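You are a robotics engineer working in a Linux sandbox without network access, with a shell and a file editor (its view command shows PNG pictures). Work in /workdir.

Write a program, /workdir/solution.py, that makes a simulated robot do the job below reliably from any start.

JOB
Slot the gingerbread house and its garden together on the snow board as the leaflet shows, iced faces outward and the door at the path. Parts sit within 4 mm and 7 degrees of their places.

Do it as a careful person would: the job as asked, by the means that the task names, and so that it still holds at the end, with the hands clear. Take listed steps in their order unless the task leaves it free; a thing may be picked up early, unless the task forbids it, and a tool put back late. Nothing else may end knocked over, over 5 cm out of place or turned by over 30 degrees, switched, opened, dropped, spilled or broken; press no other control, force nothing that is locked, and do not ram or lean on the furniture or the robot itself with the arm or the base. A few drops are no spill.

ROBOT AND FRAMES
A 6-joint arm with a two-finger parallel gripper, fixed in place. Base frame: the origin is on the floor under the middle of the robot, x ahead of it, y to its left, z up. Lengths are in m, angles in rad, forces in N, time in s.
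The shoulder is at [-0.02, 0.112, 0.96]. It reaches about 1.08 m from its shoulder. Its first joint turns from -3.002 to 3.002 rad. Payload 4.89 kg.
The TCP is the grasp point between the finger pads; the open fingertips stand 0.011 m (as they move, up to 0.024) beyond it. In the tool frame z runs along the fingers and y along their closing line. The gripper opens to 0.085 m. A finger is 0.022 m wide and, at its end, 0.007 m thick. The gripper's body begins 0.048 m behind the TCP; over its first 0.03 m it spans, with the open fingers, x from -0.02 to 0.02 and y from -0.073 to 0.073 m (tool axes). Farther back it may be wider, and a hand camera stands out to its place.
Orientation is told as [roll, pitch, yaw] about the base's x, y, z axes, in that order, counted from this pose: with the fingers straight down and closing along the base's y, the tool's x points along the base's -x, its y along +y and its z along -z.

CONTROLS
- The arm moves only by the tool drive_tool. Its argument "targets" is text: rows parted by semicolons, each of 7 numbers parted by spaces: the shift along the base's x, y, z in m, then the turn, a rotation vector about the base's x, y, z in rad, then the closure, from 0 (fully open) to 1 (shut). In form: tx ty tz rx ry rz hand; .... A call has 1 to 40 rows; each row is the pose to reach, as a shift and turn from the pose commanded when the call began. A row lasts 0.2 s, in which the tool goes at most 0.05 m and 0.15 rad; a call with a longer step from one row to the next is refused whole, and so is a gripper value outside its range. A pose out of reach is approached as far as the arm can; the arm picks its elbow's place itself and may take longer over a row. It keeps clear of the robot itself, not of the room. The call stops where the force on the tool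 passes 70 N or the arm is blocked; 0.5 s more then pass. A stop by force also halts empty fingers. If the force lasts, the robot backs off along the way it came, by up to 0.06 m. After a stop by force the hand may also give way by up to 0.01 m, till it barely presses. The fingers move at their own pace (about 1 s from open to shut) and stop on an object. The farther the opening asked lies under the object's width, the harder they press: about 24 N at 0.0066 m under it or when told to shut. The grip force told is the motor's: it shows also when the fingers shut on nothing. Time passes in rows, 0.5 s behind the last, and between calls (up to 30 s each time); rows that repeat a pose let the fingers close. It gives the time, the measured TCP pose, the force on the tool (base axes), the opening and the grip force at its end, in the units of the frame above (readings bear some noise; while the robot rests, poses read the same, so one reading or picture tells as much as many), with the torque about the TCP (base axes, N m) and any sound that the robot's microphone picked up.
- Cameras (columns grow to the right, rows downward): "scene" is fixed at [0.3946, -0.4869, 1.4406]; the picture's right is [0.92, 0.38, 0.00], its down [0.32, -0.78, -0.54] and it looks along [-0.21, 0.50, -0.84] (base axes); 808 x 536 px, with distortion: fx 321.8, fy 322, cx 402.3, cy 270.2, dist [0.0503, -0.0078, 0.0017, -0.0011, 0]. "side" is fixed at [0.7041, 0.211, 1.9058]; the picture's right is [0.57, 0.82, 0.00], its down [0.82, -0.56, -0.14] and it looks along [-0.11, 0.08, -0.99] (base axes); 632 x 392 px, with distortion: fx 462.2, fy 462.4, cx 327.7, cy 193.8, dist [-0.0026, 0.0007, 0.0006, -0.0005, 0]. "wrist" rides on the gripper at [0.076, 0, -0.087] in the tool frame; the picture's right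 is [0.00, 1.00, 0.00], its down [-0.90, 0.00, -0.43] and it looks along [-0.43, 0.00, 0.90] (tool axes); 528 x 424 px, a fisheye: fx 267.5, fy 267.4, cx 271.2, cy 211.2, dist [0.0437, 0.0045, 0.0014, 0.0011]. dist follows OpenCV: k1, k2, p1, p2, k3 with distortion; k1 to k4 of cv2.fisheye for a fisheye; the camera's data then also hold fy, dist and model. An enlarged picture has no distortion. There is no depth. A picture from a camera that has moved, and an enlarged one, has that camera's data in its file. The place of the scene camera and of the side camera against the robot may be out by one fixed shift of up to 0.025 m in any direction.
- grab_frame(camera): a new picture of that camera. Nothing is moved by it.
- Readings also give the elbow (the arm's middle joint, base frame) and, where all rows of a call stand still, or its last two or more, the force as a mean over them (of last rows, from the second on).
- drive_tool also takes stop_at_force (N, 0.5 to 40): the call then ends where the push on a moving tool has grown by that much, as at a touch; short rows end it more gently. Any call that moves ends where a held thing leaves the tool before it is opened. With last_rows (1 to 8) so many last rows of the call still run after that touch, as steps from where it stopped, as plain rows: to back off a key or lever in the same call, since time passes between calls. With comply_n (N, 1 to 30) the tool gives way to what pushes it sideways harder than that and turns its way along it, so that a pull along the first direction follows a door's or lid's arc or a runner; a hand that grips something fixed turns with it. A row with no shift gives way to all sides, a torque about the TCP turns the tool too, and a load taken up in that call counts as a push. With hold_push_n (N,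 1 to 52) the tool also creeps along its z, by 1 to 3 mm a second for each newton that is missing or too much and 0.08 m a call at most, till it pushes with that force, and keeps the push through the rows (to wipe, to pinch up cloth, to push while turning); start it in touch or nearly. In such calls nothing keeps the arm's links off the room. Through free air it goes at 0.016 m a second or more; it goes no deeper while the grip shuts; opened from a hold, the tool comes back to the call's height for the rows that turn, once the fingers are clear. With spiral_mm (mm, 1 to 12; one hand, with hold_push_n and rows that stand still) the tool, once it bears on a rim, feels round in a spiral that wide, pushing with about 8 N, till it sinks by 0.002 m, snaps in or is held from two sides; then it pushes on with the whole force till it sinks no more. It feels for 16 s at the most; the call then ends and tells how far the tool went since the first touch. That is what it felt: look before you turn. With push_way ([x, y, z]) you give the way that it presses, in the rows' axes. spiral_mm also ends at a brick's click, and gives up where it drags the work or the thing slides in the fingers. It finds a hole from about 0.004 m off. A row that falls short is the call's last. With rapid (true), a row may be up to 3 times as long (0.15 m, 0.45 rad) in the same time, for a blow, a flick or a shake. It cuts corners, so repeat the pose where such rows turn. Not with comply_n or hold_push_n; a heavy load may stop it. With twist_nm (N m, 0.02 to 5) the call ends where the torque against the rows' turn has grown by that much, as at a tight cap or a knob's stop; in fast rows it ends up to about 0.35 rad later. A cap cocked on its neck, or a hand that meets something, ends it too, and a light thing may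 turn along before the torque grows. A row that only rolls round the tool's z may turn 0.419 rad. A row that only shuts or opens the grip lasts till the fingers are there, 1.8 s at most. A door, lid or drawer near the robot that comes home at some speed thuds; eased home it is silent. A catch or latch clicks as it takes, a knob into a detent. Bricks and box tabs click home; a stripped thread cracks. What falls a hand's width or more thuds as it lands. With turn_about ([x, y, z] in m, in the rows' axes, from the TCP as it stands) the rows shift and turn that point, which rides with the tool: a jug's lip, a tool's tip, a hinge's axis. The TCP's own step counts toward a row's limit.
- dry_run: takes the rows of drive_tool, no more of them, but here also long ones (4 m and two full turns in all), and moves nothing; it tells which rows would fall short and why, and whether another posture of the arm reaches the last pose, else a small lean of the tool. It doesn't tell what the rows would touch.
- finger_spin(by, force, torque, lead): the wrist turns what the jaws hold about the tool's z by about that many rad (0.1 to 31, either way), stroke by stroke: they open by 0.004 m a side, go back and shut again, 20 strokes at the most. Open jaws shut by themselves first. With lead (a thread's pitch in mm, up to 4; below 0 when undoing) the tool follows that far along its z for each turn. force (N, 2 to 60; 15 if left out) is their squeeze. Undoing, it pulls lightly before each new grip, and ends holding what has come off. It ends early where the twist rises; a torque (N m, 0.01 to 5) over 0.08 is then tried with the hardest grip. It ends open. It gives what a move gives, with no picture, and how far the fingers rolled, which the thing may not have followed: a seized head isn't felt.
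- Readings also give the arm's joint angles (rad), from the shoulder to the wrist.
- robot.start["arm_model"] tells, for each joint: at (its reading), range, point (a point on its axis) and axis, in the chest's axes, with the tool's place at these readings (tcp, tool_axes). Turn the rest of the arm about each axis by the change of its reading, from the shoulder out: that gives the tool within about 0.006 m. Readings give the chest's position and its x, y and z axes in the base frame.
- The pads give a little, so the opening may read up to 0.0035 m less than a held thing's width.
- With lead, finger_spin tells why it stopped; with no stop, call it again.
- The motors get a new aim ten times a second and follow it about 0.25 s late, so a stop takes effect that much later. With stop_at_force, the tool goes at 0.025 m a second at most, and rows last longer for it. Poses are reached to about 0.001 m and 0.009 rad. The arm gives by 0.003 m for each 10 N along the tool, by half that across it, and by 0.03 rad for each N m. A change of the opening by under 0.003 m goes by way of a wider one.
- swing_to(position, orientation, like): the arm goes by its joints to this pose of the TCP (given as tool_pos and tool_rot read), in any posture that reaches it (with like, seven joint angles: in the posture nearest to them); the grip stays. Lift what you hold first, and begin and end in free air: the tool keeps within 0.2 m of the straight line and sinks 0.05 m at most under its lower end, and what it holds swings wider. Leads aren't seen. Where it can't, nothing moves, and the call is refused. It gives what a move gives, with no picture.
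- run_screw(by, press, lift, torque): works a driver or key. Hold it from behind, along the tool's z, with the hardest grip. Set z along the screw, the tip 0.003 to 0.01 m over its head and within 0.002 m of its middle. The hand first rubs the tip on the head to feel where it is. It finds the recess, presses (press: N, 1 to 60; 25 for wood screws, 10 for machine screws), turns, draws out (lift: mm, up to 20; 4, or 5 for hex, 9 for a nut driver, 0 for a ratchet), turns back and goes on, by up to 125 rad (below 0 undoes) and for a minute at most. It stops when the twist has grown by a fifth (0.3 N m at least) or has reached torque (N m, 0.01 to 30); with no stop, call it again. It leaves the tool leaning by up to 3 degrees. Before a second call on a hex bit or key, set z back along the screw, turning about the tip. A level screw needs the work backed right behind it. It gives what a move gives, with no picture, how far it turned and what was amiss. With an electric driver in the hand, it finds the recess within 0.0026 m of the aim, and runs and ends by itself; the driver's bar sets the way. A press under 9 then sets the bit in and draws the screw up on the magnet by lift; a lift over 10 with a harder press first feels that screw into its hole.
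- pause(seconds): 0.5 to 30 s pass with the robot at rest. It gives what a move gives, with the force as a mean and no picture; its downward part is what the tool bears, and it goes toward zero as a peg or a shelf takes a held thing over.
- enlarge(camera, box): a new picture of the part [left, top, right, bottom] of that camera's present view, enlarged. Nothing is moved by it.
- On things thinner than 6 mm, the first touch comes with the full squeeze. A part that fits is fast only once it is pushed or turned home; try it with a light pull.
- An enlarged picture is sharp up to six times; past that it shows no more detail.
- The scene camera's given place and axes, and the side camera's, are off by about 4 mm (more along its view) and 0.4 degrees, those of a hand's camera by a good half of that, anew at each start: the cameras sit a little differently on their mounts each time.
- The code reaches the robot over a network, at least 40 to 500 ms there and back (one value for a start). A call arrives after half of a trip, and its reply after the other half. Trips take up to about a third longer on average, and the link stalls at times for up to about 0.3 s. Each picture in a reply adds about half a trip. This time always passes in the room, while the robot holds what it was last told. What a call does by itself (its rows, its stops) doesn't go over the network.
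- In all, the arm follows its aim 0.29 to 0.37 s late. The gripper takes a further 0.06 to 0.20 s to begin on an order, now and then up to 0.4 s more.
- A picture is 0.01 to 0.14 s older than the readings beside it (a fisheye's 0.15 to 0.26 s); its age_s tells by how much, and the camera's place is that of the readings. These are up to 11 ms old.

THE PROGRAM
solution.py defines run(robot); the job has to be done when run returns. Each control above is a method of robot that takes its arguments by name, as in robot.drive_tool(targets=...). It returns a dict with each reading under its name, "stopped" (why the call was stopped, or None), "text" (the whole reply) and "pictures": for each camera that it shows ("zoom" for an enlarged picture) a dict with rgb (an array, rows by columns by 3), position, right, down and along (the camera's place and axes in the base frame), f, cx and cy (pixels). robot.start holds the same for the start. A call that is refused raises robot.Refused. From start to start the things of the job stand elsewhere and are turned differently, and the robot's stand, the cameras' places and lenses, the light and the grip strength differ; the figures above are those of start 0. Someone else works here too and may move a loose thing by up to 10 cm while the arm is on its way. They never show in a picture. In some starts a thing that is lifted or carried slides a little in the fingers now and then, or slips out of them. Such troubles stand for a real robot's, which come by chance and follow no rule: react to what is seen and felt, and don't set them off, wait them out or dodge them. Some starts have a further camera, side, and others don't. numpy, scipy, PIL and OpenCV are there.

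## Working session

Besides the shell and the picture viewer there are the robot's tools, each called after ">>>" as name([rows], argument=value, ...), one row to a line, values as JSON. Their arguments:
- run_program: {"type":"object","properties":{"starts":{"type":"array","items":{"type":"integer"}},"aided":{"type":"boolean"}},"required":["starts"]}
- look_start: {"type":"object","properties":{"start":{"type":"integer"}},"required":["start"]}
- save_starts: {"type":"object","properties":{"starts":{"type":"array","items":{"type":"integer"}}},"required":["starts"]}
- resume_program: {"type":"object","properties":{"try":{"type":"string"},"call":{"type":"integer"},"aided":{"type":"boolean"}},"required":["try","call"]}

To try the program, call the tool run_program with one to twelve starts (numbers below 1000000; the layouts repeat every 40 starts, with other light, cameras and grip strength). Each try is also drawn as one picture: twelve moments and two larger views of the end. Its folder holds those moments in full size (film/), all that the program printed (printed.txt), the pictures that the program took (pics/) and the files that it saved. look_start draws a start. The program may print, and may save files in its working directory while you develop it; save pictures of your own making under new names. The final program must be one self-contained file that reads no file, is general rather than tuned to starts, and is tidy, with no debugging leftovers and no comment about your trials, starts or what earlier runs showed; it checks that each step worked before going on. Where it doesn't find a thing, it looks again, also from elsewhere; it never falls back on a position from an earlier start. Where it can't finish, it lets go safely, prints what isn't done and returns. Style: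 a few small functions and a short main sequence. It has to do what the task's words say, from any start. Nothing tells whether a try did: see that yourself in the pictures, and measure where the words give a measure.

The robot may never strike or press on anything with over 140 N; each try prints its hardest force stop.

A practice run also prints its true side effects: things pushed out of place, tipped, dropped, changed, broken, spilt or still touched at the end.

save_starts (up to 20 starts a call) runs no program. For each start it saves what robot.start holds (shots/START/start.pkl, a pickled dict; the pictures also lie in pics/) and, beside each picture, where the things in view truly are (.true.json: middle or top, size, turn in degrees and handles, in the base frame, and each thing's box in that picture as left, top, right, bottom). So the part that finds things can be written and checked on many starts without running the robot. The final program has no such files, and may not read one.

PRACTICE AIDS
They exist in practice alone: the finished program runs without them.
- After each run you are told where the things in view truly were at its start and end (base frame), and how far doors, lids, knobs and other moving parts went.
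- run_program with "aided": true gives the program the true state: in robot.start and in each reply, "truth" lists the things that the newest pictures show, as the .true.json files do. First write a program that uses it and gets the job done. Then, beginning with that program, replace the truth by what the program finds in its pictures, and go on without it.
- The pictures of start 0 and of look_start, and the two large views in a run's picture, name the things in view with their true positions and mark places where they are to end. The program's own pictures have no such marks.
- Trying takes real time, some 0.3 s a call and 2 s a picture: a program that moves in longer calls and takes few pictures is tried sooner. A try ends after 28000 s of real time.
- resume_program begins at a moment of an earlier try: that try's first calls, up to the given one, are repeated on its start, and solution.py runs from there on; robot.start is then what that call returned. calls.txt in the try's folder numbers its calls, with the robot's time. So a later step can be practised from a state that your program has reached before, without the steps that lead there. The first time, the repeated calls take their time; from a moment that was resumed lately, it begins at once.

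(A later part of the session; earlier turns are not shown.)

```bash
cd /workdir; ls; cat build.sh; wc -l src/*.py; cat src/a_core.py src/b_shapes.py
```

```text
build.sh
cal0.npy
dev.py
geo.py
grid.py
lib0.py
mont.py
o1.txt
o2.txt
off.py
pics
probe1.py
runs
shots
show.py
solution.py
src
start0
t1.py
t2.py
t3.py
t4.py
t5.py
t6.py
t7.py
t8.py
t9.py
tab.py
tmp_m.png
tmp_n.png
#!/bin/bash
# build.sh [extra files]: concatenates the sources
cat src/*.py "$@" > solution.py && python -c "import ast;ast.parse(open('solution.py').read())" && wc -l solution.py
   76 src/a_core.py
  184 src/b_shapes.py
  109 src/c_arm.py
  106 src/d_plan.py
  193 src/e_vision.py
  122 src/f_find.py
  352 src/g_job.py
 1142 total
"""Builds the gingerbread house and its garden in the order of the leaflet.

Lengths are in mm and poses are 4 x 4 matrices. Things are found by fitting the edges of their
shapes to pictures of the hand camera, which is first calibrated on the snow board.
"""
from collections import namedtuple
from itertools import product

import cv2
import numpy as np
from scipy.ndimage import gaussian_filter1d
from scipy.spatial.transform import Rotation

X, Y, Z = np.eye(3)
deg = np.radians
inv = np.linalg.inv
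norm = np.linalg.norm


class Trouble(Exception):
    """A step could not be done."""


# ---------------------------------------------------------------- poses

def pose(position=(0, 0, 0), turn=(0, 0, 0)):
    matrix = np.eye(4)
    matrix[:3, :3] = cv2.Rodrigues(np.array(turn, float))[0]
    matrix[:3, 3] = position
    return matrix


def frame(position, x_axis, z_axis):
    matrix = pose(position)
    z_axis = unit(z_axis)
    y_axis = unit(np.cross(z_axis, x_axis))
    matrix[:3, :3] = np.column_stack([np.cross(y_axis, z_axis), y_axis, z_axis])
    return matrix


def shift(x=0.0, y=0.0, z=0.0):
    return pose((x, y, z))


def spin(axis, degrees):
    return pose(turn=np.asarray(axis) * deg(degrees))


def unit(vector):
    return np.asarray(vector, float) / (norm(vector, axis=-1, keepdims=True) + 1e-12)


def apply(matrix, points):
    return np.asarray(points, float) @ matrix[:3, :3].T + matrix[:3, 3]


def spot(matrix):
    return matrix[:3, 3]


def turn_of(matrix):
    return Rotation.from_matrix(matrix[:3, :3]).as_rotvec()


def heading(vector):
    return np.degrees(np.arctan2(vector[1], vector[0]))


def apart(a, b):
    """Distance and angle in degrees between two poses."""
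    return norm(spot(a) - spot(b)), np.degrees(norm(turn_of(inv(a) @ b)))


def grid(*axes):
    return np.array(list(product(*axes)), float)


# ---------------------------------------------------------------- solids

def wound(ring, sense):
    ring = np.array(ring, float)
    return ring if sense * cv2.contourArea(np.float32(ring), True) > 0 else ring[::-1]


def box(x, y, width, height):
    return [(x + i * width / 2, y + j * height / 2) for i, j in ((-1, -1), (1, -1), (1, 1), (-1, 1))]


def circle(radius, corners=24):
    return radius * np.exp(2j * np.pi * np.arange(corners) / corners).view(float).reshape(-1, 2)


def mirrored(half):
    return list(half) + [(-x, y) for x, y in half[::-1] if x]


def dotted(starts, ends, spacing):
    """Points spread over line segments, and the number of the segment for each."""
    counts = np.ceil(norm(ends - starts, axis=1) / spacing).astype(int)
    index = np.repeat(np.arange(len(starts)), counts)
    share = np.concatenate([(np.arange(count) + 0.5) / count for count in counts] + [[]])
    return starts[index] + share[:, None] * (ends - starts)[index], index


class Prism:
    """An outline with holes in the xy plane, drawn out along z."""

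    def __init__(self, colour, outline, z_range, holes=()):
        rings = [wound(outline, 1)] + [wound(hole, -1) for hole in holes]
        self.colour = colour
        self.start = np.vstack(rings)
        self.run = np.vstack([np.roll(ring, -1, 0) - ring for ring in rings])
        self.normal = np.cross(np.pad(unit(self.run), ((0, 0), (0, 1))), Z)
        self.normal_before = np.cross(np.pad(unit(np.vstack([r - np.roll(r, 1, 0) for r in rings])),
                                             ((0, 0), (0, 1))), Z)
        self.low = np.append(self.start.min(0), z_range[0])
        self.high = np.append(self.start.max(0), z_range[1])
        self.corners = np.array([(x, y, z) for x, y in rings[0] for z in z_range])

    def distance(self, points):
        """Distance from the surface, below 0 inside."""
        u, v = points[:, :1] - self.start[:, 0], points[:, 1:2] - self.start[:, 1]
        du, dv = self.run.T
        share = np.clip((u * du + v * dv) / (du * du + dv * dv), 0, 1)
        gap = np.hypot(u - share * du, v - share * dv).min(1)
        inside = (((v < 0) != (v < dv)) & ((u * dv - v * du) * dv < 0)).sum(1) % 2
        flat = np.where(inside, -gap, gap)
        tall = np.maximum(self.low[2] - points[:, 2], points[:, 2] - self.high[2])
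        return np.where((flat > 0) & (tall > 0), np.hypot(flat, tall), np.maximum(flat, tall))

    def contour(self, eye, spacing):
        """Points and outward directions of the edges that stand against the background.

        White on white shows only as shade, so of snow the rims of the top face are taken instead.
        """
        low = np.column_stack([self.start, np.full(len(self.start), self.low[2])])
        run, rise = np.pad(self.run, ((0, 0), (0, 1))), Z * (self.high[2] - self.low[2])
        facing = np.sum((eye - low) * self.normal, 1) > 0
        facing_before = np.sum((eye - low) * self.normal_before, 1) > 0
        convex = np.cross(self.normal_before, self.normal)[:, 2] > 0
        starts, ends = np.vstack([low + rise, low, low]), np.vstack([low + rise + run, low + run, low + rise])
        outward = np.vstack([self.normal + Z, self.normal - Z, self.normal + self.normal_before])
        seen = np.concatenate([facing != (eye[2] > self.high[2]), facing != (eye[2] < self.low[2]),
                               (facing != facing_before) & convex])
        if self.colour == 'snow':
            outward[:, 2], seen = 0, np.arange(len(seen)) < len(low)
        points, index = dotted(starts[seen], ends[seen], spacing)
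        along, outward = unit(ends - starts)[seen][index], unit(outward)[seen][index]
        across = unit(np.cross(along, eye - points))
        return points, across * np.sign(np.sum(across * outward, 1))[:, None]

    def beads(self):
        """Balls (x, y, z, radius) that fill the solid out roughly."""
        size = self.high - self.low
        radius = size.min() / 2
        cells = grid(*[np.linspace(low + radius, high - radius, int(length / 7) + 1)
                       for low, high, length in zip(self.low, self.high, size)])
        cells = cells[self.distance(cells) < -0.4 * radius]
        return np.column_stack([cells, np.full(len(cells), radius)])


class Ball:
    def __init__(self, colour, centre, radius):
        self.colour, self.centre, self.radius = colour, np.array(centre, float), radius
        self.low, self.high = self.centre - radius, self.centre + radius
        self.corners = grid(*zip(self.low, self.high))

    def distance(self, points):
        return norm(points - self.centre, axis=1) - self.radius

    def contour(self, eye, spacing):
        sight, sine = unit(eye - self.centre), self.radius / norm(eye - self.centre)
        radial = circle(1, int(7 * self.radius / spacing)) @ frame(eye, (0.5, 0.7, 0.1), sight)[:3, :2].T
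        outward = sight * sine + radial * np.sqrt(1 - sine ** 2)
        return self.centre + self.radius * outward, outward

    def beads(self):
        return np.array([[*self.centre, self.radius]])


class Thing:
    """Solids that move together, and where they are believed to be."""

    def __init__(self, kind, where, base=None):
        self.kind, self.pose, self.base = kind, where, base
        self.solids, self.lift = SHAPES[kind], 26 * Z

    def middle(self):
        return apply(self.pose, (self.solids[0].low + self.solids[0].high) / 2)

    def radius(self):
        return norm(self.solids[0].high - self.solids[0].low) / 2

    def beads(self):
        return np.vstack([solid.beads() for solid in self.solids])

    def gap(self, beads, enough):
        """The smallest gap to the balls (x, y, z, radius), counted up to what is enough."""
        points = apply(inv(self.pose), beads[:, :3])
        for solid in self.solids:
            near = np.maximum(solid.low - points, points - solid.high).max(1) - beads[:, 3] < enough
            if near.any():
                enough = min(enough, np.min(solid.distance(points[near]) - beads[near, 3]))
        return enough

    def hides(self, points, eye):
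        points, eye = apply(inv(self.pose), points), apply(inv(self.pose), eye)
        ray, hidden = eye - points + 1e-9, np.zeros(len(points), bool)
        for solid in self.solids:
            ends = np.stack([(solid.low - points) / ray, (solid.high - points) / ray])
            enter, leave = np.maximum(ends.min(0).max(1), 0), np.minimum(ends.max(0).min(1), 1)
            hit = (leave > enter) & ~hidden
            steps = enter[hit, None] + (leave - enter)[hit, None] * np.linspace(0.03, 0.97, 16)
            probes = points[hit, None] + steps[..., None] * ray[hit, None]
            hidden[hit] = (solid.distance(probes.reshape(-1, 3)) < -0.02).reshape(-1, 16).any(1)
        return hidden


# ---------------------------------------------------------------- the kit

def plate(half_outline, holes=()):
    """A biscuit with its bottom edge along x, y up and its iced face toward z."""
    return [Prism('biscuit', mirrored(half_outline), (-3.5, 3.5), holes)]


def slot(x, end, depth):
    """A chamfered slot in an edge that runs toward +x (depth above 0) or toward -x."""
    way = np.sign(depth)
    return [(x + way * across, end + way * deep) for across, deep in
            ((-6.1, 0), (-4.1, 2), (-4.1, abs(depth)), (4.1, abs(depth)), (4.1, 2), (6.1, 0))]


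GABLE_SIDE = slot(42, 0, 33) + [(62, 0), (62, 50), (39.6, 72.4), (44.2, 77), (45.6, 82.7), (38.5, 89.8),
                                (32.9, 88.3), (28.3, 83.7), (0, 112)]
FENCE_GROOVES, HOLES, FIR_GROOVE, HOUSE = [(-97, -82), (53, -82)], [(-48, -82), (4, -82)], (97, -10), (-22, 34)
RACK_ROWS = {'fence': -75, 'fir': -25, 'wall': 25, 'gable': 75}
THICK, SUNK = 16, 11
SHAPES = {
    'board': [Prism('snow', box(0, 0, 274, 215), (-THICK, 0),
                    [box(HOUSE[0] + x, HOUSE[1], 8, 130) for x in (-42, 42)]
                    + [box(*at, 62, 8) for at in FENCE_GROOVES + [FIR_GROOVE]] + [box(*at, 5, 5) for at in HOLES])],
    'rack': [Prism('wood', box(0, 0, 150, 190), (-THICK, 0))],
    'leaflet': [Prism('paper', [(-97, 0), (97, 0), (97, 265)], (-210, 210))],
    'rest': [Prism('wood', box(0, 0, 88, 28), (0, 4))]
    + [Prism('wood', box(x, y, 8, 7), (4, 14)) for x, y in grid((-40, 40), (-10.5, 10.5))],
    'wall': plate([(64, 0), (64, 74)] + slot(47, 74, -31.4)),
    'window gable': plate(GABLE_SIDE),
    'door gable': plate([(0, 44), (7, 42), (12, 37), (14, 30), (14, 0)] + GABLE_SIDE),
    'forked fir': plate([(30, 0), (30, 17), (19, 37), (24.4, 37), (13.5, 58), (18.5, 58), (7.8, 77)]
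                        + slot(0, 77, -33.4)[:3]),
    'pointed fir': plate(slot(0, 0, 33.6)[3:] + [(30, 0), (30, 5.5), (19, 26), (24.4, 26), (13.5, 47), (18.5, 47),
                                                 (0, 80)]),
    'fence': plate([(30, 0), (30, 37), (22.5, 45), (15, 37), (15, 31), (7.5, 31), (7.5, 37), (0, 45)]),
    'roof': [Prism('biscuit', box(0, 0, 96, 128), (0, 7), [box(0, y, 18, 9.5) for y in (-47, 47)]),
             Prism('red', circle(8), (7, 16)), Ball('red', (0, 0, 16), 8)],
    'stick': [Prism('striped', circle(6), (-55, 55))],
    'lollipop': [Ball('red', (0, 0, 0), 9), Prism('white', circle(2, 12), (-46, -8.5))],
}
STAND = spin(X, 90)
```

```bash
cd /workdir; cat src/c_arm.py src/d_plan.py
```

```text
# ---------------------------------------------------------------- the arm

UPPER_ARM, FOREARM, SIDE_STEP, WRIST_LINK, HAND_LENGTH, ROLL_LIMIT = 425, 392, 134, 100, 242, 172
CAMERA = frame((75.7, 0, -87.25), Y, (-0.4304, 0, 0.9027))
FINGERTIP = 24
Posture = namedtuple('Posture', 'slack roll ahead beads')


def gripper_beads(opening):
    """Balls (x, y, z, radius) that make up fingers, linkage, body and camera in the tool frame."""
    inner, tip = opening / 2, FINGERTIP - 13 * (max(opening - 10, 0) / 75) ** 2
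    side = np.vstack([
        grid((-7, 0, 7), [inner + 4], tip - np.arange(4, 38, 6.5), [4]),
        grid((-3, 3), [inner + 8], tip - np.arange(14, 38, 7), [6]),
        grid((-7, 7), [inner + 12], [tip - 46], [12]), grid((-6, 6), [inner + 22], [tip - 54], [13]),
        grid((-6, 6), [0.7 * inner + 30], [tip - 68], [15]), grid((-5, 5), [0.3 * inner + 46], [-68], [16]),
        grid((-5, 5), (12, 32), [-68], [17])])
    body = np.vstack([grid([0], [0], np.arange(-100, -190, -25), [39]), grid([-43], (-12, 12), (-95, -108), [17]),
                      grid((52, 80), (-10, 10), [-99], [18])])
    return np.vstack([side, side * (1, -1, 1, 1), body])


def carried(matrix, beads):
    return np.column_stack([apply(matrix, beads[:, :3]), beads[:, 3]])


class Arm:
    """The robot's calls in terms of poses, and the geometry of its joints."""

    def __init__(self, robot):
        self.robot = robot
        self.shoulder = 1000 * np.add(robot.start['chest position'], robot.start['arm_model']['point'][0])
        self.read(robot.start)
        self.aim, self.opening = self.pose, self.width

    def read(self, reply):
        turn = Rotation.from_euler('xyz', reply['tool_rot']).as_rotvec()
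        self.pose = pose(1000 * np.array(reply['tool_pos']), turn) @ spin(Y, 180)
        self.force, self.width = np.array(reply['ft_force']), 1000 * reply['grip_width']
        self.squeeze = reply['gripper_force']

    def posture(self, tool):
        """How far the pose is within reach, the last joint's angle, and where the wrist's links are."""
        along = tool[:3, 2]
        wrist = spot(tool) - HAND_LENGTH * along
        x, y, _ = wrist - self.shoulder
        swing = np.arctan2(y, x) - np.arcsin(min(SIDE_STEP / np.hypot(x, y), 1))
        side = np.array([-np.sin(swing), np.cos(swing), 0])
        ahead = unit(np.cross(along, side))
        knuckle = wrist - WRIST_LINK * ahead
        span = norm(knuckle - SIDE_STEP * side - self.shoulder)
        roll = heading((-ahead @ tool[:3, 0], np.cross(tool[:3, 0], ahead) @ along))
        slack = min(UPPER_ARM + FOREARM - span, span - 260, 3 * (ROLL_LIMIT - abs(roll)))
        links = [wrist, knuckle, knuckle - 65 * side, knuckle - SIDE_STEP * side]
        return Posture(slack, roll, ahead, np.column_stack([links, np.full(4, 58)]))

    def glide(self, a, b, step=45, turn_step=7):
        """Poses on a straight way from a to b that keeps the last joint within its range."""
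        rolls = self.posture(a).roll, self.posture(b).roll
        count = int(max(1, np.ceil(apart(a, b)[0] / step), np.ceil(apart(a, b)[1] / turn_step)))
        while True:
            poses = []
            for share in np.arange(1, count + 1) / count:
                blend = a + share * (b - a)
                level = frame(spot(blend), (0.6, 0.8, 0), blend[:3, 2])
                poses.append(level @ spin(Z, np.interp(share, (0, 1), rolls) - self.posture(level).roll))
            if max(apart(p, q)[1] for p, q in zip([a] + poses, poses)) <= turn_step + 0.1:
                return poses
            count += 1 + count // 10

    def drive(self, poses, **options):
        """Goes through the poses, one row each; tells whether it got through without a stop."""
        while poses:
            turns = [turn_of(target @ inv(self.aim)) for target in poses[:40]]
            count = next((i for i, turn in enumerate(turns) if norm(turn) > 2), len(turns))
            closure = np.clip(1 - self.opening / 85, 0, 1)
            rows = [' '.join('%.5f' % value for value in (*(spot(target) - spot(self.aim)) / 1000, *turn, closure))
                    for target, turn in zip(poses[:count], turns)]
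            reply = self.robot.drive_tool(targets='; '.join(rows), **options)
            self.read(reply)
            self.aim, poses = poses[count - 1], poses[count:]
            if reply['stopped']:
                self.aim = self.pose
                return False
        return True

    def move(self, *targets, step=45, **options):
        poses = [self.aim]
        for target in targets:
            poses += self.glide(poses[-1], target, step) + [target]
        return self.drive(poses[1:], **options)

    def settle(self, target, point=(0, 0, 0), within=0.6):
        """Nudges the tool till the point, given in the tool frame, is where the target pose has it."""
        for _ in range(4):
            miss = apply(target, point) - apply(self.pose, point)
            twist = turn_of(target @ inv(self.pose))
            twist[abs(twist) < 0.006] = 0
            if norm(miss) < within and not twist.any():
                break
            pivot = pose(apply(target, point))
            self.aim = pivot @ pose(-0.8 * miss, -0.7 * twist) @ inv(pivot) @ target
            self.move(target)

    def open_to(self, opening):
        self.opening = opening
        self.drive([self.aim] * 2)


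# ---------------------------------------------------------------- planning

Grip = namedtuple('Grip', 'tool width opening cost')
Place = namedtuple('Place', 'pose lift cost')
HOVER, ROOM = 45, 12
PLATE_HOLDS = {'wall': [(0, 69), (25, 69)], 'window gable': [(0, 98), (17, 86)], 'door gable': [(0, 98), (17, 86)],
               'forked fir': [(0, 71)], 'pointed fir': [(0, 72)], 'fence': [(0, 41)]}


def plate_grips(kind):
    """Grips on the upper edge, upright or leaning in the plane of the plate."""
    for (x, y), side, lean, flip in product(PLATE_HOLDS[kind], (1, -1), range(-60, 61, 15), (0, 180)):
        if x or (side > 0 and abs(lean) < 50):
            tool = shift(side * x, y) @ spin(Z, lean) @ spin(X, 90) @ spin(Z, flip) @ shift(z=12 - FINGERTIP)
            yield Grip(tool, 7, 19, abs(lean) / 10 + x / 10)


def round_grips(centre, width, floor, leans):
    """Grips from all sides on something round whose centre is that high over its floor, in upright axes."""
    for lean, way, yaw, aside in product(leans, (1, -1), range(0, 360, 15), (0, 5, -5)):
        sine, cosine = np.sin(deg(lean)), np.cos(deg(lean))
        depth = min((floor - 5.5 + 4 * cosine - (7 - aside) * sine) / cosine, 9) if lean else floor - 1.5
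        if depth > 4 and (lean or way > 0):
            tool = spin(Z, yaw) @ spin(Y, 180 + way * lean) @ shift(way * aside, 0, depth - FINGERTIP)
            yield Grip(pose(centre) @ tool, width, width + 10, (lean / 20) ** 2 + abs(aside) / 10 + (9 - depth) / 3)


def grips(thing):
    """The ways to take hold of the thing, as poses of the tool in the thing's frame."""
    if thing.kind == 'roof':
        return list(round_grips((0, 0, 16), 16, 9, (0, 12, 22, 30, 38, 45)))
    if thing.kind == 'stick':
        return [Grip(spin(Y, way) @ spin(X, 90) @ spin(Y, lean) @ shift(z=3 - FINGERTIP), 12, 22, abs(lean))
                for way in (90, -90) for lean in (0, -8, 8)]
    if thing.kind == 'lollipop':
        upright = inv(thing.pose) @ pose(spot(thing.pose)) @ spin(Z, heading(thing.pose[:3, 2]))
        return [grip._replace(tool=upright @ grip.tool) for grip in round_grips((0, 0, 0), 18, 9, (0, 15, 28, 38, 46))]
    return list(plate_grips(thing.kind))


class Planner:
    """Chooses grips and ways that are within reach and clear of the known things."""

    def __init__(self, arm, table):
        self.arm, self.table, self.things = arm, table, []

    def gap(self, tools, opening, load=None, spare=(), enough=ROOM):
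        """The smallest gap that the arm and the load (balls in the tool frame) keep over these poses."""
        postures = [self.arm.posture(tool) for tool in tools]
        own = gripper_beads(opening) if load is None else np.vstack([gripper_beads(opening), load])
        beads = np.vstack([carried(tool, own) for tool in tools] + [posture.beads for posture in postures])
        headroom = np.min(beads[:, 2] - beads[:, 3]) - self.table
        if min(posture.slack for posture in postures) < 4 or headroom < 0:
            return -np.inf
        enough = min(enough, headroom + 3)
        for thing in self.things:
            if thing not in spare and enough > -5:
                enough = thing.gap(beads, enough)
        return enough

    def raised(self, tool, height=0):
        """The pose at that height at least, drawn in toward the shoulder as far as reach demands."""
        tool = shift(z=max(height - tool[2, 3], 0)) @ tool
        inward = pose(unit((self.arm.shoulder - spot(tool)) * (1, 1, 0)) * 5)
        for _ in range(80):
            if self.arm.posture(tool).slack < 4:
                tool = inward @ tool
        return tool

    def way(self, a, b, opening, load=None, spare=()):
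        """Waypoints from a to b, no higher than needed, or None."""
        ends = [min(self.gap([end], opening, load, spare), ROOM) - 1.5 for end in (a, b)]
        for height in np.arange(min(a[2, 3], b[2, 3]), max(a[2, 3], b[2, 3], self.table + 330) + 31, 30):
            stops = [a, self.raised(a, height), self.raised(b, height), b]
            legs = [self.arm.glide(p, q, 12) for p, q in zip(stops, stops[1:])]
            if all(self.gap(leg, opening, load, spare) >= gap for leg, gap in zip(legs, (ends[0], ROOM, ends[1]))):
                return [q for p, q in zip(stops, stops[1:-1]) if max(apart(p, q)) > 0.01 < max(apart(q, b))] + [b]
        return None

    def grip_gap(self, thing, where, grip, lift):
        """Room for coming to the thing at that place with open fingers, and for lifting it from there."""
        tool = where @ grip.tool
        gap = self.gap([tool], grip.opening, spare=[thing], enough=5)
        if gap > 0:
            gap = min(gap, self.gap([tool @ shift(z=-back) for back in (8, 20, HOVER)], grip.opening, spare=[thing]),
                      Thing(thing.kind, where).gap(carried(tool, gripper_beads(grip.opening)), 5) + 2.5,
                      self.gap([pose(lift * share) @ tool for share in (0.5, 1)], grip.width, spare=[thing]))
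        return gap

    def transfer(self, thing, places, choices):
        """The best pair of a grip and a place that can be done, or None."""
        picks = [(grip, self.grip_gap(thing, thing.pose, grip, thing.lift)) for grip in choices]
        options, best = [], (np.inf, None)
        for (grip, gap), place in product([pick for pick in picks if pick[1] > 0.5], places):
            tools = self.arm.aim, thing.pose @ grip.tool, place.pose @ grip.tool
            if tools[2][2, 2] < -0.45:
                effort = sum(3 - np.sum(p[:3, :3] * q[:3, :3]) for p, q in zip(tools, tools[1:])) / 8
                options.append((grip.cost + place.cost + max(4 - gap, 0) + effort - 4 * tools[2][2, 2] ** 2,
                                grip, place))
        for cost, grip, place in sorted(options, key=lambda option: option[0])[:600]:
            gap = self.grip_gap(thing, place.pose, grip, place.lift) if cost < best[0] else 0
            if gap > 0.5 and cost + max(4 - gap, 0) < best[0]:
                best = cost + max(4 - gap, 0), (grip, place)
        return best[1]
```

```bash
cd /workdir; cat src/e_vision.py src/f_find.py
```

```text
# ---------------------------------------------------------------- seeing

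TABLE_TINT = np.exp([-0.2, 0, 0.13])
Edges = namedtuple('Edges', 'points pixels normals found scale view')


def ramp(values, start, end):
    return np.clip((values - start) / (end - start), 0, 1)


def sample(image, pixels):
    flat = np.float32(pixels).reshape(-1, 2)
    padded = np.pad(flat, ((0, 256 - len(flat) % 256), (0, 0))).reshape(-1, 256, 2)
    values = cv2.remap(image, padded, None, cv2.INTER_LINEAR, borderMode=cv2.BORDER_REPLICATE)
    return values.reshape(-1, *image.shape[2:])[:len(flat)].reshape(*pixels.shape[:-1], *image.shape[2:])


class Eye:
    """A camera, with its error of place and its colour cast."""

    def __init__(self, arm, name):
        self.arm, self.name, self.mount, self.balance = arm, name, np.eye(4), np.ones(3)
        self.whole = View(self, arm.robot.start['pictures'][name])

    def look(self, point=None, radius=None):
        """A new view: the whole picture, or enlarged round the point."""
        if point is None:
            return View(self, self.arm.robot.grab_frame(camera=self.name)['pictures'][self.name])
        camera = (self.arm.pose @ CAMERA if self.name == 'wrist' else self.whole.told) @ self.mount
        size = np.array(self.whole.rgb.shape[1::-1])
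        half = np.clip(self.whole.picture['f'] * np.arctan2(radius, norm(point - spot(camera))), 45, 190)
        centre = np.clip(self.whole.project(point, camera), half, size - half)
        window = [int(value) for value in (*(centre - half), *(centre + half))]
        return View(self, self.arm.robot.enlarge(camera=self.name, box=window)['pictures']['zoom'])

    def adapt(self, view, points):
        """Takes the colour cast from the blue of the table among these points."""
        colours = sample(view.rgb, view.project(points))[view.colour_at('table', points) > 0.3]
        if len(colours) > 20:
            self.balance = self.balance * TABLE_TINT / np.median(colours / colours[:, 1:2], 0)


class View:
    """One picture, with what each pixel's colour says about the stuff that it shows."""

    def __init__(self, eye, picture):
        self.eye, self.picture, self.tones = eye, picture, {}
        self.told = frame(1000 * np.array(picture['position']), picture['right'], picture['along'])
        self.tool = self.told @ inv(CAMERA) if eye.name == 'wrist' else eye.arm.pose
        self.rgb = cv2.GaussianBlur(np.float32(picture['rgb'] * eye.balance), (0, 0), 0.5)
        self.free = self.hand_mask(carried(self.tool, gripper_beads(eye.arm.width)))

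    def camera(self):
        return self.told @ self.eye.mount

    def project(self, points, camera=None):
        local, lens = apply(inv(self.camera() if camera is None else camera), points), self.picture
        radial, centre = norm(local[..., :2], axis=-1) + 1e-9, np.array([lens['cx'], lens['cy']])
        spread = radial / np.maximum(local[..., 2], 1e-3)
        if lens.get('model') == 'fisheye':
            angle, centre = np.arctan2(radial, local[..., 2]), centre - 0.5
            spread = angle * np.polyval([*lens['dist'][::-1], 1], angle ** 2)
        elif lens.get('model'):
            spread = spread * np.polyval([*lens['dist'][1::-1], 1], np.minimum(spread, 2) ** 2)
        return local[..., :2] * (spread / radial)[..., None] * (lens['f'], lens.get('fy', lens['f'])) + centre

    def tone(self, colour):
        """For each pixel, from 0 to 1, how well it goes with that colour."""
        if colour not in self.tones:
            red, green, blue = np.moveaxis(self.rgb + 3, 2, 0)
            warmth, cold, bright = np.log(red / green), np.log(blue / green), np.percentile(red, 97)
            neutral = ramp(warmth, -0.15, -0.07) * ramp(warmth, 0.2, 0.12) * ramp(cold, -0.24, -0.14)
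            self.tones[colour] = np.float32({
                'snow': lambda: np.minimum(red, blue) / bright,
                'table': lambda: ramp(warmth, -0.07, -0.14) * ramp(cold, 0.02, 0.07) * ramp(blue / bright, 0.25, 0.35),
                'wood': lambda: ramp(warmth - cold, 0.15, 0.4),
                'biscuit': lambda: ramp(warmth, 0.27, 0.42),
                'red': lambda: ramp(warmth + cold, 0.12, 0.6),
                'yellow': lambda: ramp(warmth + cold, -0.35, -0.6),
                'white': lambda: neutral * ramp(red / bright, 0.3, 0.7),
                'paper': lambda: ramp(warmth, -0.13, -0.03),
                'striped': lambda: np.maximum(self.tone('red'), self.tone('white')),
            }[colour]())
        return self.tones[colour]

    def hand_mask(self, beads):
        """1 for the pixels that show the room, 0 for those of the hand and the rim of the picture."""
        mask = np.float32(cv2.erode(np.uint8(self.rgb.sum(2) > 6), np.ones((9, 9)), borderValue=0))
        for *centre, radius in beads[beads[:, 3] < 17.5] if self.eye.name == 'wrist' else beads:
            rim = self.project(Ball(None, centre, radius + 0.7).contour(spot(self.camera()), radius / 2)[0])
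            cv2.fillConvexPoly(mask, np.int32(np.clip(rim, -9000, 9000)), 0)
        return mask

    def shows(self, points, things=()):
        """Which points are in the picture and hidden neither by the hand nor by these things."""
        shown = sample(self.free, self.project(points)) > 0.9
        for thing in things:
            shown[shown] = ~thing.hides(points[shown], spot(self.camera()))
        return shown

    def colour_at(self, colour, points, things=()):
        """The tone at the points; NaN where they aren't in sight."""
        flat = points.reshape(-1, 3)
        tone = np.where(self.shows(flat, things), sample(self.tone(colour), self.project(flat)), np.nan)
        return tone.reshape(points.shape[:-1])

    def laid_out(self, colour, points, things):
        """The tone on a level grid of points; NaN where the hand or one of the things is in the way."""
        eye, origin, grain = spot(self.camera()), points[0, 0], points[0, 1, 0] - points[0, 0, 0]
        covered = np.zeros(points.shape[:2], np.uint8)
        for corners in (apply(thing.pose, solid.corners) for thing in things for solid in thing.solids):
            if corners[:, 2].max() > origin[2] - 3:
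                stretch = (eye[2] - origin[2]) / np.clip(eye[2] - corners[:, 2:], 20, eye[2] - origin[2])
                shadow = np.int32(np.round((eye + (corners - eye) * stretch - origin)[:, :2] / grain))
                cv2.fillConvexPoly(covered, cv2.convexHull(shadow), 1)
        return np.where(covered, np.nan, self.colour_at(colour, points))

    def outline(self, thing, things, only=None):
        """For each solid of the thing: its colour, and the points and directions of its contour in sight."""
        eye = apply(inv(thing.pose), spot(self.camera()))
        for solid in thing.solids if only is None else [thing.solids[only]]:
            points, outward = solid.contour(eye, np.clip(norm(solid.high - solid.low) / 70, 1, 4))
            points, outward = apply(thing.pose, points), outward @ thing.pose[:3, :3].T
            shown = self.shows(points + 0.15 * outward, {thing, *things})
            if shown.any():
                yield solid.colour, points[shown], outward[shown]

    def edges(self, colour, points, outward, reach):
        """Looks across the contour, as far as reach, for where the colour ends."""
        pixels = self.project(points)
        normals = self.project(points + outward) - pixels
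        scale, normals = norm(normals, axis=1), unit(normals)
        span = int(2 * max(reach * np.median(scale), 1.5))
        steps = np.arange(-span - 10, span + 11) / 2
        lines = pixels[:, None] + steps[:, None] * normals[:, None]
        fall = -6 * gaussian_filter1d(sample(self.tone(colour), lines), 2.2, axis=1, order=1)
        best = 10 + np.argmax((fall * np.exp(-(steps / (0.7 * span)) ** 2))[:, 10:-10], 1)
        rows, around = np.arange(len(points))[:, None], best[:, None] + np.arange(-7, 8)
        colours = sample(self.rgb, lines)
        change = unit(colours[rows, around[:, -2:]].mean(1) - colours[rows, around[:, :2]].mean(1))
        slope = np.sum(gaussian_filter1d(colours, 1.3, axis=1, order=1)[rows, around] * change[:, None], 2)
        peak = np.maximum(slope - 0.55 * slope[:, 3:-3].max(1, keepdims=True), 0) + 1e-9
        offset = np.sum(peak * steps[around], 1) / peak.sum(1)
        found = fall[rows[:, 0], best] > (0.1 if colour == 'snow' else 0.25)
        return Edges(points, pixels + offset[:, None] * normals, normals, found, scale, self)


def solve(misfit, loose, start):
    """Robust least squares for small changes, each as likely as its entry in loose says."""
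    values, steps = start.copy(), np.diag(loose)[loose > 0]
    slopes = np.column_stack([(misfit(values + 1e-3 * step) - misfit(values)) / 1e-3 for step in steps])
    for _ in range(8):
        residual = misfit(values)
        weighted = slopes.T * 0.25 / (1 + residual ** 2)
        values -= np.linalg.solve(weighted @ slopes + np.eye(len(steps)),
                                  weighted @ residual + values[loose > 0] / loose[loose > 0]) @ steps
    return values


def fit(group, views, things, loose, about=None, reaches=(4, 2, 1, 0.7), mount_loose=(0,) * 6, only=None):
    """Moves the group as one till its contours meet the edges in the views.

    loose gives the likely error along and about (in degrees) the axes of the frame 'about'.
    Returns the share of the contour that is then met.
    """
    about = group[0].pose if about is None else about
    eye, loose = views[0].eye, np.array([*loose, *mount_loose], float)
    homes, mount, total = [thing.pose for thing in group], eye.mount, np.zeros(12)

    def placed(values):
        return about @ pose(values[:3], deg(values[3:6])) @ inv(about), mount @ pose(values[6:9], deg(values[9:]))

    def misses(values):
        motion, lens = placed(values)
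        motion, lens = motion @ inv(placed(total)[0]), inv(eye.mount) @ lens
        return np.concatenate([
            (np.sum((e.view.project(apply(motion, e.points), e.view.camera() @ lens) - e.pixels) * e.normals, 1)
             / np.maximum(e.scale, 2))[e.found] for e in edges] + [[]])

    for reach in reaches:
        edges = [view.edges(*contour, reach) for view in views for thing in group
                 for contour in view.outline(thing, [*group, *things], only)]
        if sum(e.found.sum() for e in edges) < 12:
            return 0
        values = solve(lambda change: misses(change) / (0.3 * reach), loose, total)
        met = np.sum(abs(misses(values)) < 0.4) / sum(len(e.found) for e in edges)
        total = values
        motion, eye.mount = placed(total)
        for thing, home in zip(group, homes):
            thing.pose = motion @ home
    return met


# ---------------------------------------------------------------- finding

Footprint = namedtuple('Footprint', 'colour rings height base least')
FOOTPRINTS = {
    'board': Footprint('snow', np.split(SHAPES['board'][0].start, 8), THICK, np.eye(4), 0.2),
    'rack': Footprint('wood', [box(0, 0, 150, 190)], THICK, np.eye(4), 0.5),
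    'leaflet': Footprint('paper', [box(0, 0, 420, 194)], 0, spin(Z, 90) @ STAND, 0.1),
    'roof': Footprint('wood', [box(0, 0, 96, 128)], 7, shift(z=-7), 0.35),
    'stick': Footprint('red', [box(0, 0, 12, 110)], 14, STAND, 0.17),
    'lollipop': Footprint('red', [circle(9)], 9, np.eye(4), 0.35),
}
LYING = (6, 6, 0.3, 0.1, 0.1, 4)
SCALLOPS = np.array([(x + 12 * abs(np.sin(np.pi * y / 20)), y, 7.8)
                     for x in (-41, -25, 15, 31) for y in range(-58, 59, 2)])


def mean_seen(values, axis=None, unseen=0.0):
    """The mean of what isn't NaN, drawn toward the value for the unseen where little was seen."""
    return (np.nansum(values, axis) + 0.01 * unseen) / (np.sum(~np.isnan(values), axis) + 0.01)


def stencil(rings, yaw, grain):
    """A footprint as weights: what lies just inside its outline counts for it, what lies outside against."""
    margin = np.clip(np.ptp(rings[0], axis=0).min() / 8, 5, 12)
    half = int((norm(rings[0], axis=1).max() + margin) / grain) + 1
    inside = np.zeros((2 * half + 1,) * 2, np.uint8)
    cv2.fillPoly(inside, [np.int32(16 * (np.dot(ring, spin(Z, -yaw)[:2, :2]) / grain + half)) for ring in rings],
                 1, shift=4)
    depth, gap = (cv2.distanceTransform(mask, cv2.DIST_L2, 3) * grain for mask in (inside, 1 - inside))
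    inner, outer = inside * np.where(depth < 2 * margin, 1, 0.3), (gap > 0) & (gap < margin + grain)
    return np.float32(inner / inner.sum() - outer / outer.sum())


def mosaic(colour, views, things, centre, half, grain):
    """A level grid of points round the centre, and the tone there by all views, the nearer counting more."""
    steps = np.arange(-half, half + 1, grain)
    points = centre + np.dstack(np.meshgrid(steps, steps, [0]))
    tones = np.array([view.laid_out(colour, points, things) for view in views])
    weights = np.array([(400 / norm(points - spot(view.camera()), axis=2)) ** 4 for view in views]) * ~np.isnan(tones)
    return points, np.float32((np.nansum(tones * weights, 0) + 0.25e-3) / (weights.sum(0) + 1e-3))


def table_top(views, centre):
    """The outline of the blue table."""
    points, tone = mosaic('table', views, [], centre, 800, 5)
    blue = cv2.morphologyEx(np.uint8(tone > 0.6), cv2.MORPH_OPEN, np.ones((3, 3)))
    outline = max(cv2.findContours(blue, cv2.RETR_EXTERNAL, cv2.CHAIN_APPROX_SIMPLE)[0], key=cv2.contourArea)
    columns, rows = cv2.approxPolyDP(cv2.convexHull(outline), 1.5, True)[:, 0].T
    return Prism('table', points[rows, columns, :2], (centre[2] - 1000, centre[2] + 1000))


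def search(kind, views, things, centre, half, yaws=range(0, 180, 4), within=None):
    """The best match for a footprint on the table round the centre, in what the things don't hide, or None."""
    colour, rings, height, base, least = FOOTPRINTS[kind]
    grain = 2 if kind == 'lollipop' else 3
    points, tone = mosaic(colour, views, things, centre + height * Z, half, grain)
    if within:
        outline = np.int32((within.start - points[0, 0, :2]) / grain)
        tone *= cv2.fillConvexPoly(np.zeros_like(tone), outline, 1)
    best = least, None
    for yaw in yaws if kind != 'lollipop' else [0]:
        _, score, _, (column, row) = cv2.minMaxLoc(cv2.filter2D(tone, -1, stencil(rings, yaw, grain)))
        if score > best[0]:
            best = score, Thing(kind, pose(points[row, column]) @ spin(Z, yaw) @ base)
    return best[1]


def turn_roof(roof, views, things):
    """Turns the roof's frame so that its scallops hang toward +x."""
    options = [roof.pose, roof.pose @ spin(Z, 180)]
    roof.pose = max(options, key=lambda option: mean_seen(
        [1 - view.colour_at('biscuit', apply(option, SCALLOPS), things) for view in views]))


def aim_lollipop(lollipop, views, things):
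    """Turns the lollipop about its ball till the stick lies on the white line in the views."""
    options = [pose(spot(lollipop.pose)) @ spin(Z, yaw) @ spin(Y, tilt)
               for yaw, tilt in product(range(0, 360, 3), (81, 70, 58, 92, 104))]
    line = grid([0], [0, -4.5, 4.5], np.arange(-12, -45, -3))
    points = np.array([apply(option, line) for option in options]).reshape(len(options), 3, -1, 3)
    tone = mean_seen([view.colour_at('white', points, things) for view in views], 0, 0.1)
    scores = (tone[:, 0] - tone[:, 1:].mean(1)).mean(1) + 0.05 * (np.arange(len(options)) % 5 == 0)
    lollipop.pose = options[np.argmax(scores)]


def examine(thing, views, things):
    """Works out exactly how a roughly found thing lies; returns the share of its contour that is met."""
    others = [other for other in things if other is not thing]
    level = pose(spot(thing.pose))
    if thing.kind == 'lollipop':
        fit([thing], views, others, (6, 6, 3, 0, 0, 0), level, (6, 3), only=0)
        aim_lollipop(thing, views, others)
        return fit([thing], views, others, (2, 2, 2, 6, 6, 0.01), reaches=(3, 1.5, 1))
    if thing.kind == 'stick':
        return fit([thing], views, others, (6, 6, 3, 0.1, 0.1, 4), level, (6, 3, 1.5, 1))
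    met = fit([thing], views, others, LYING, level, (6, 3, 1.5, 1))
    if thing.kind == 'roof':
        turn_roof(thing, views, others)
    return met


def stock(rack, view, things):
    """The rack's plates, all fitted to a view from the front; fir and gable are told apart later."""
    plates = [Thing(kind, rack.pose @ shift(0, RACK_ROWS[kind.split()[-1]], -SUNK) @ STAND, rack)
              for kind in ('fence', 'pointed fir', 'wall', 'window gable')]
    met = fit([rack, *plates], [view], things, LYING, reaches=(10, 6, 3, 1.5, 1))
    return plates if met > 0.3 else None


def window_in(gable, view, things):
    panes = apply(gable.pose, grid(range(-12, 13, 3), range(22, 46, 3), [4]))
    return mean_seen(view.colour_at('yellow', panes, things))


def fork_in(fir, view, things):
    """How much better the forked outline meets the picture than the pointed one."""
    others = [other for other in things if other is not fir]
    forked, pointed = (fit([Thing(kind, fir.pose)], [view], others, (0.5,) * 6, reaches=(1.5, 1))
                       for kind in ('forked fir', 'pointed fir'))
    return forked - pointed
```

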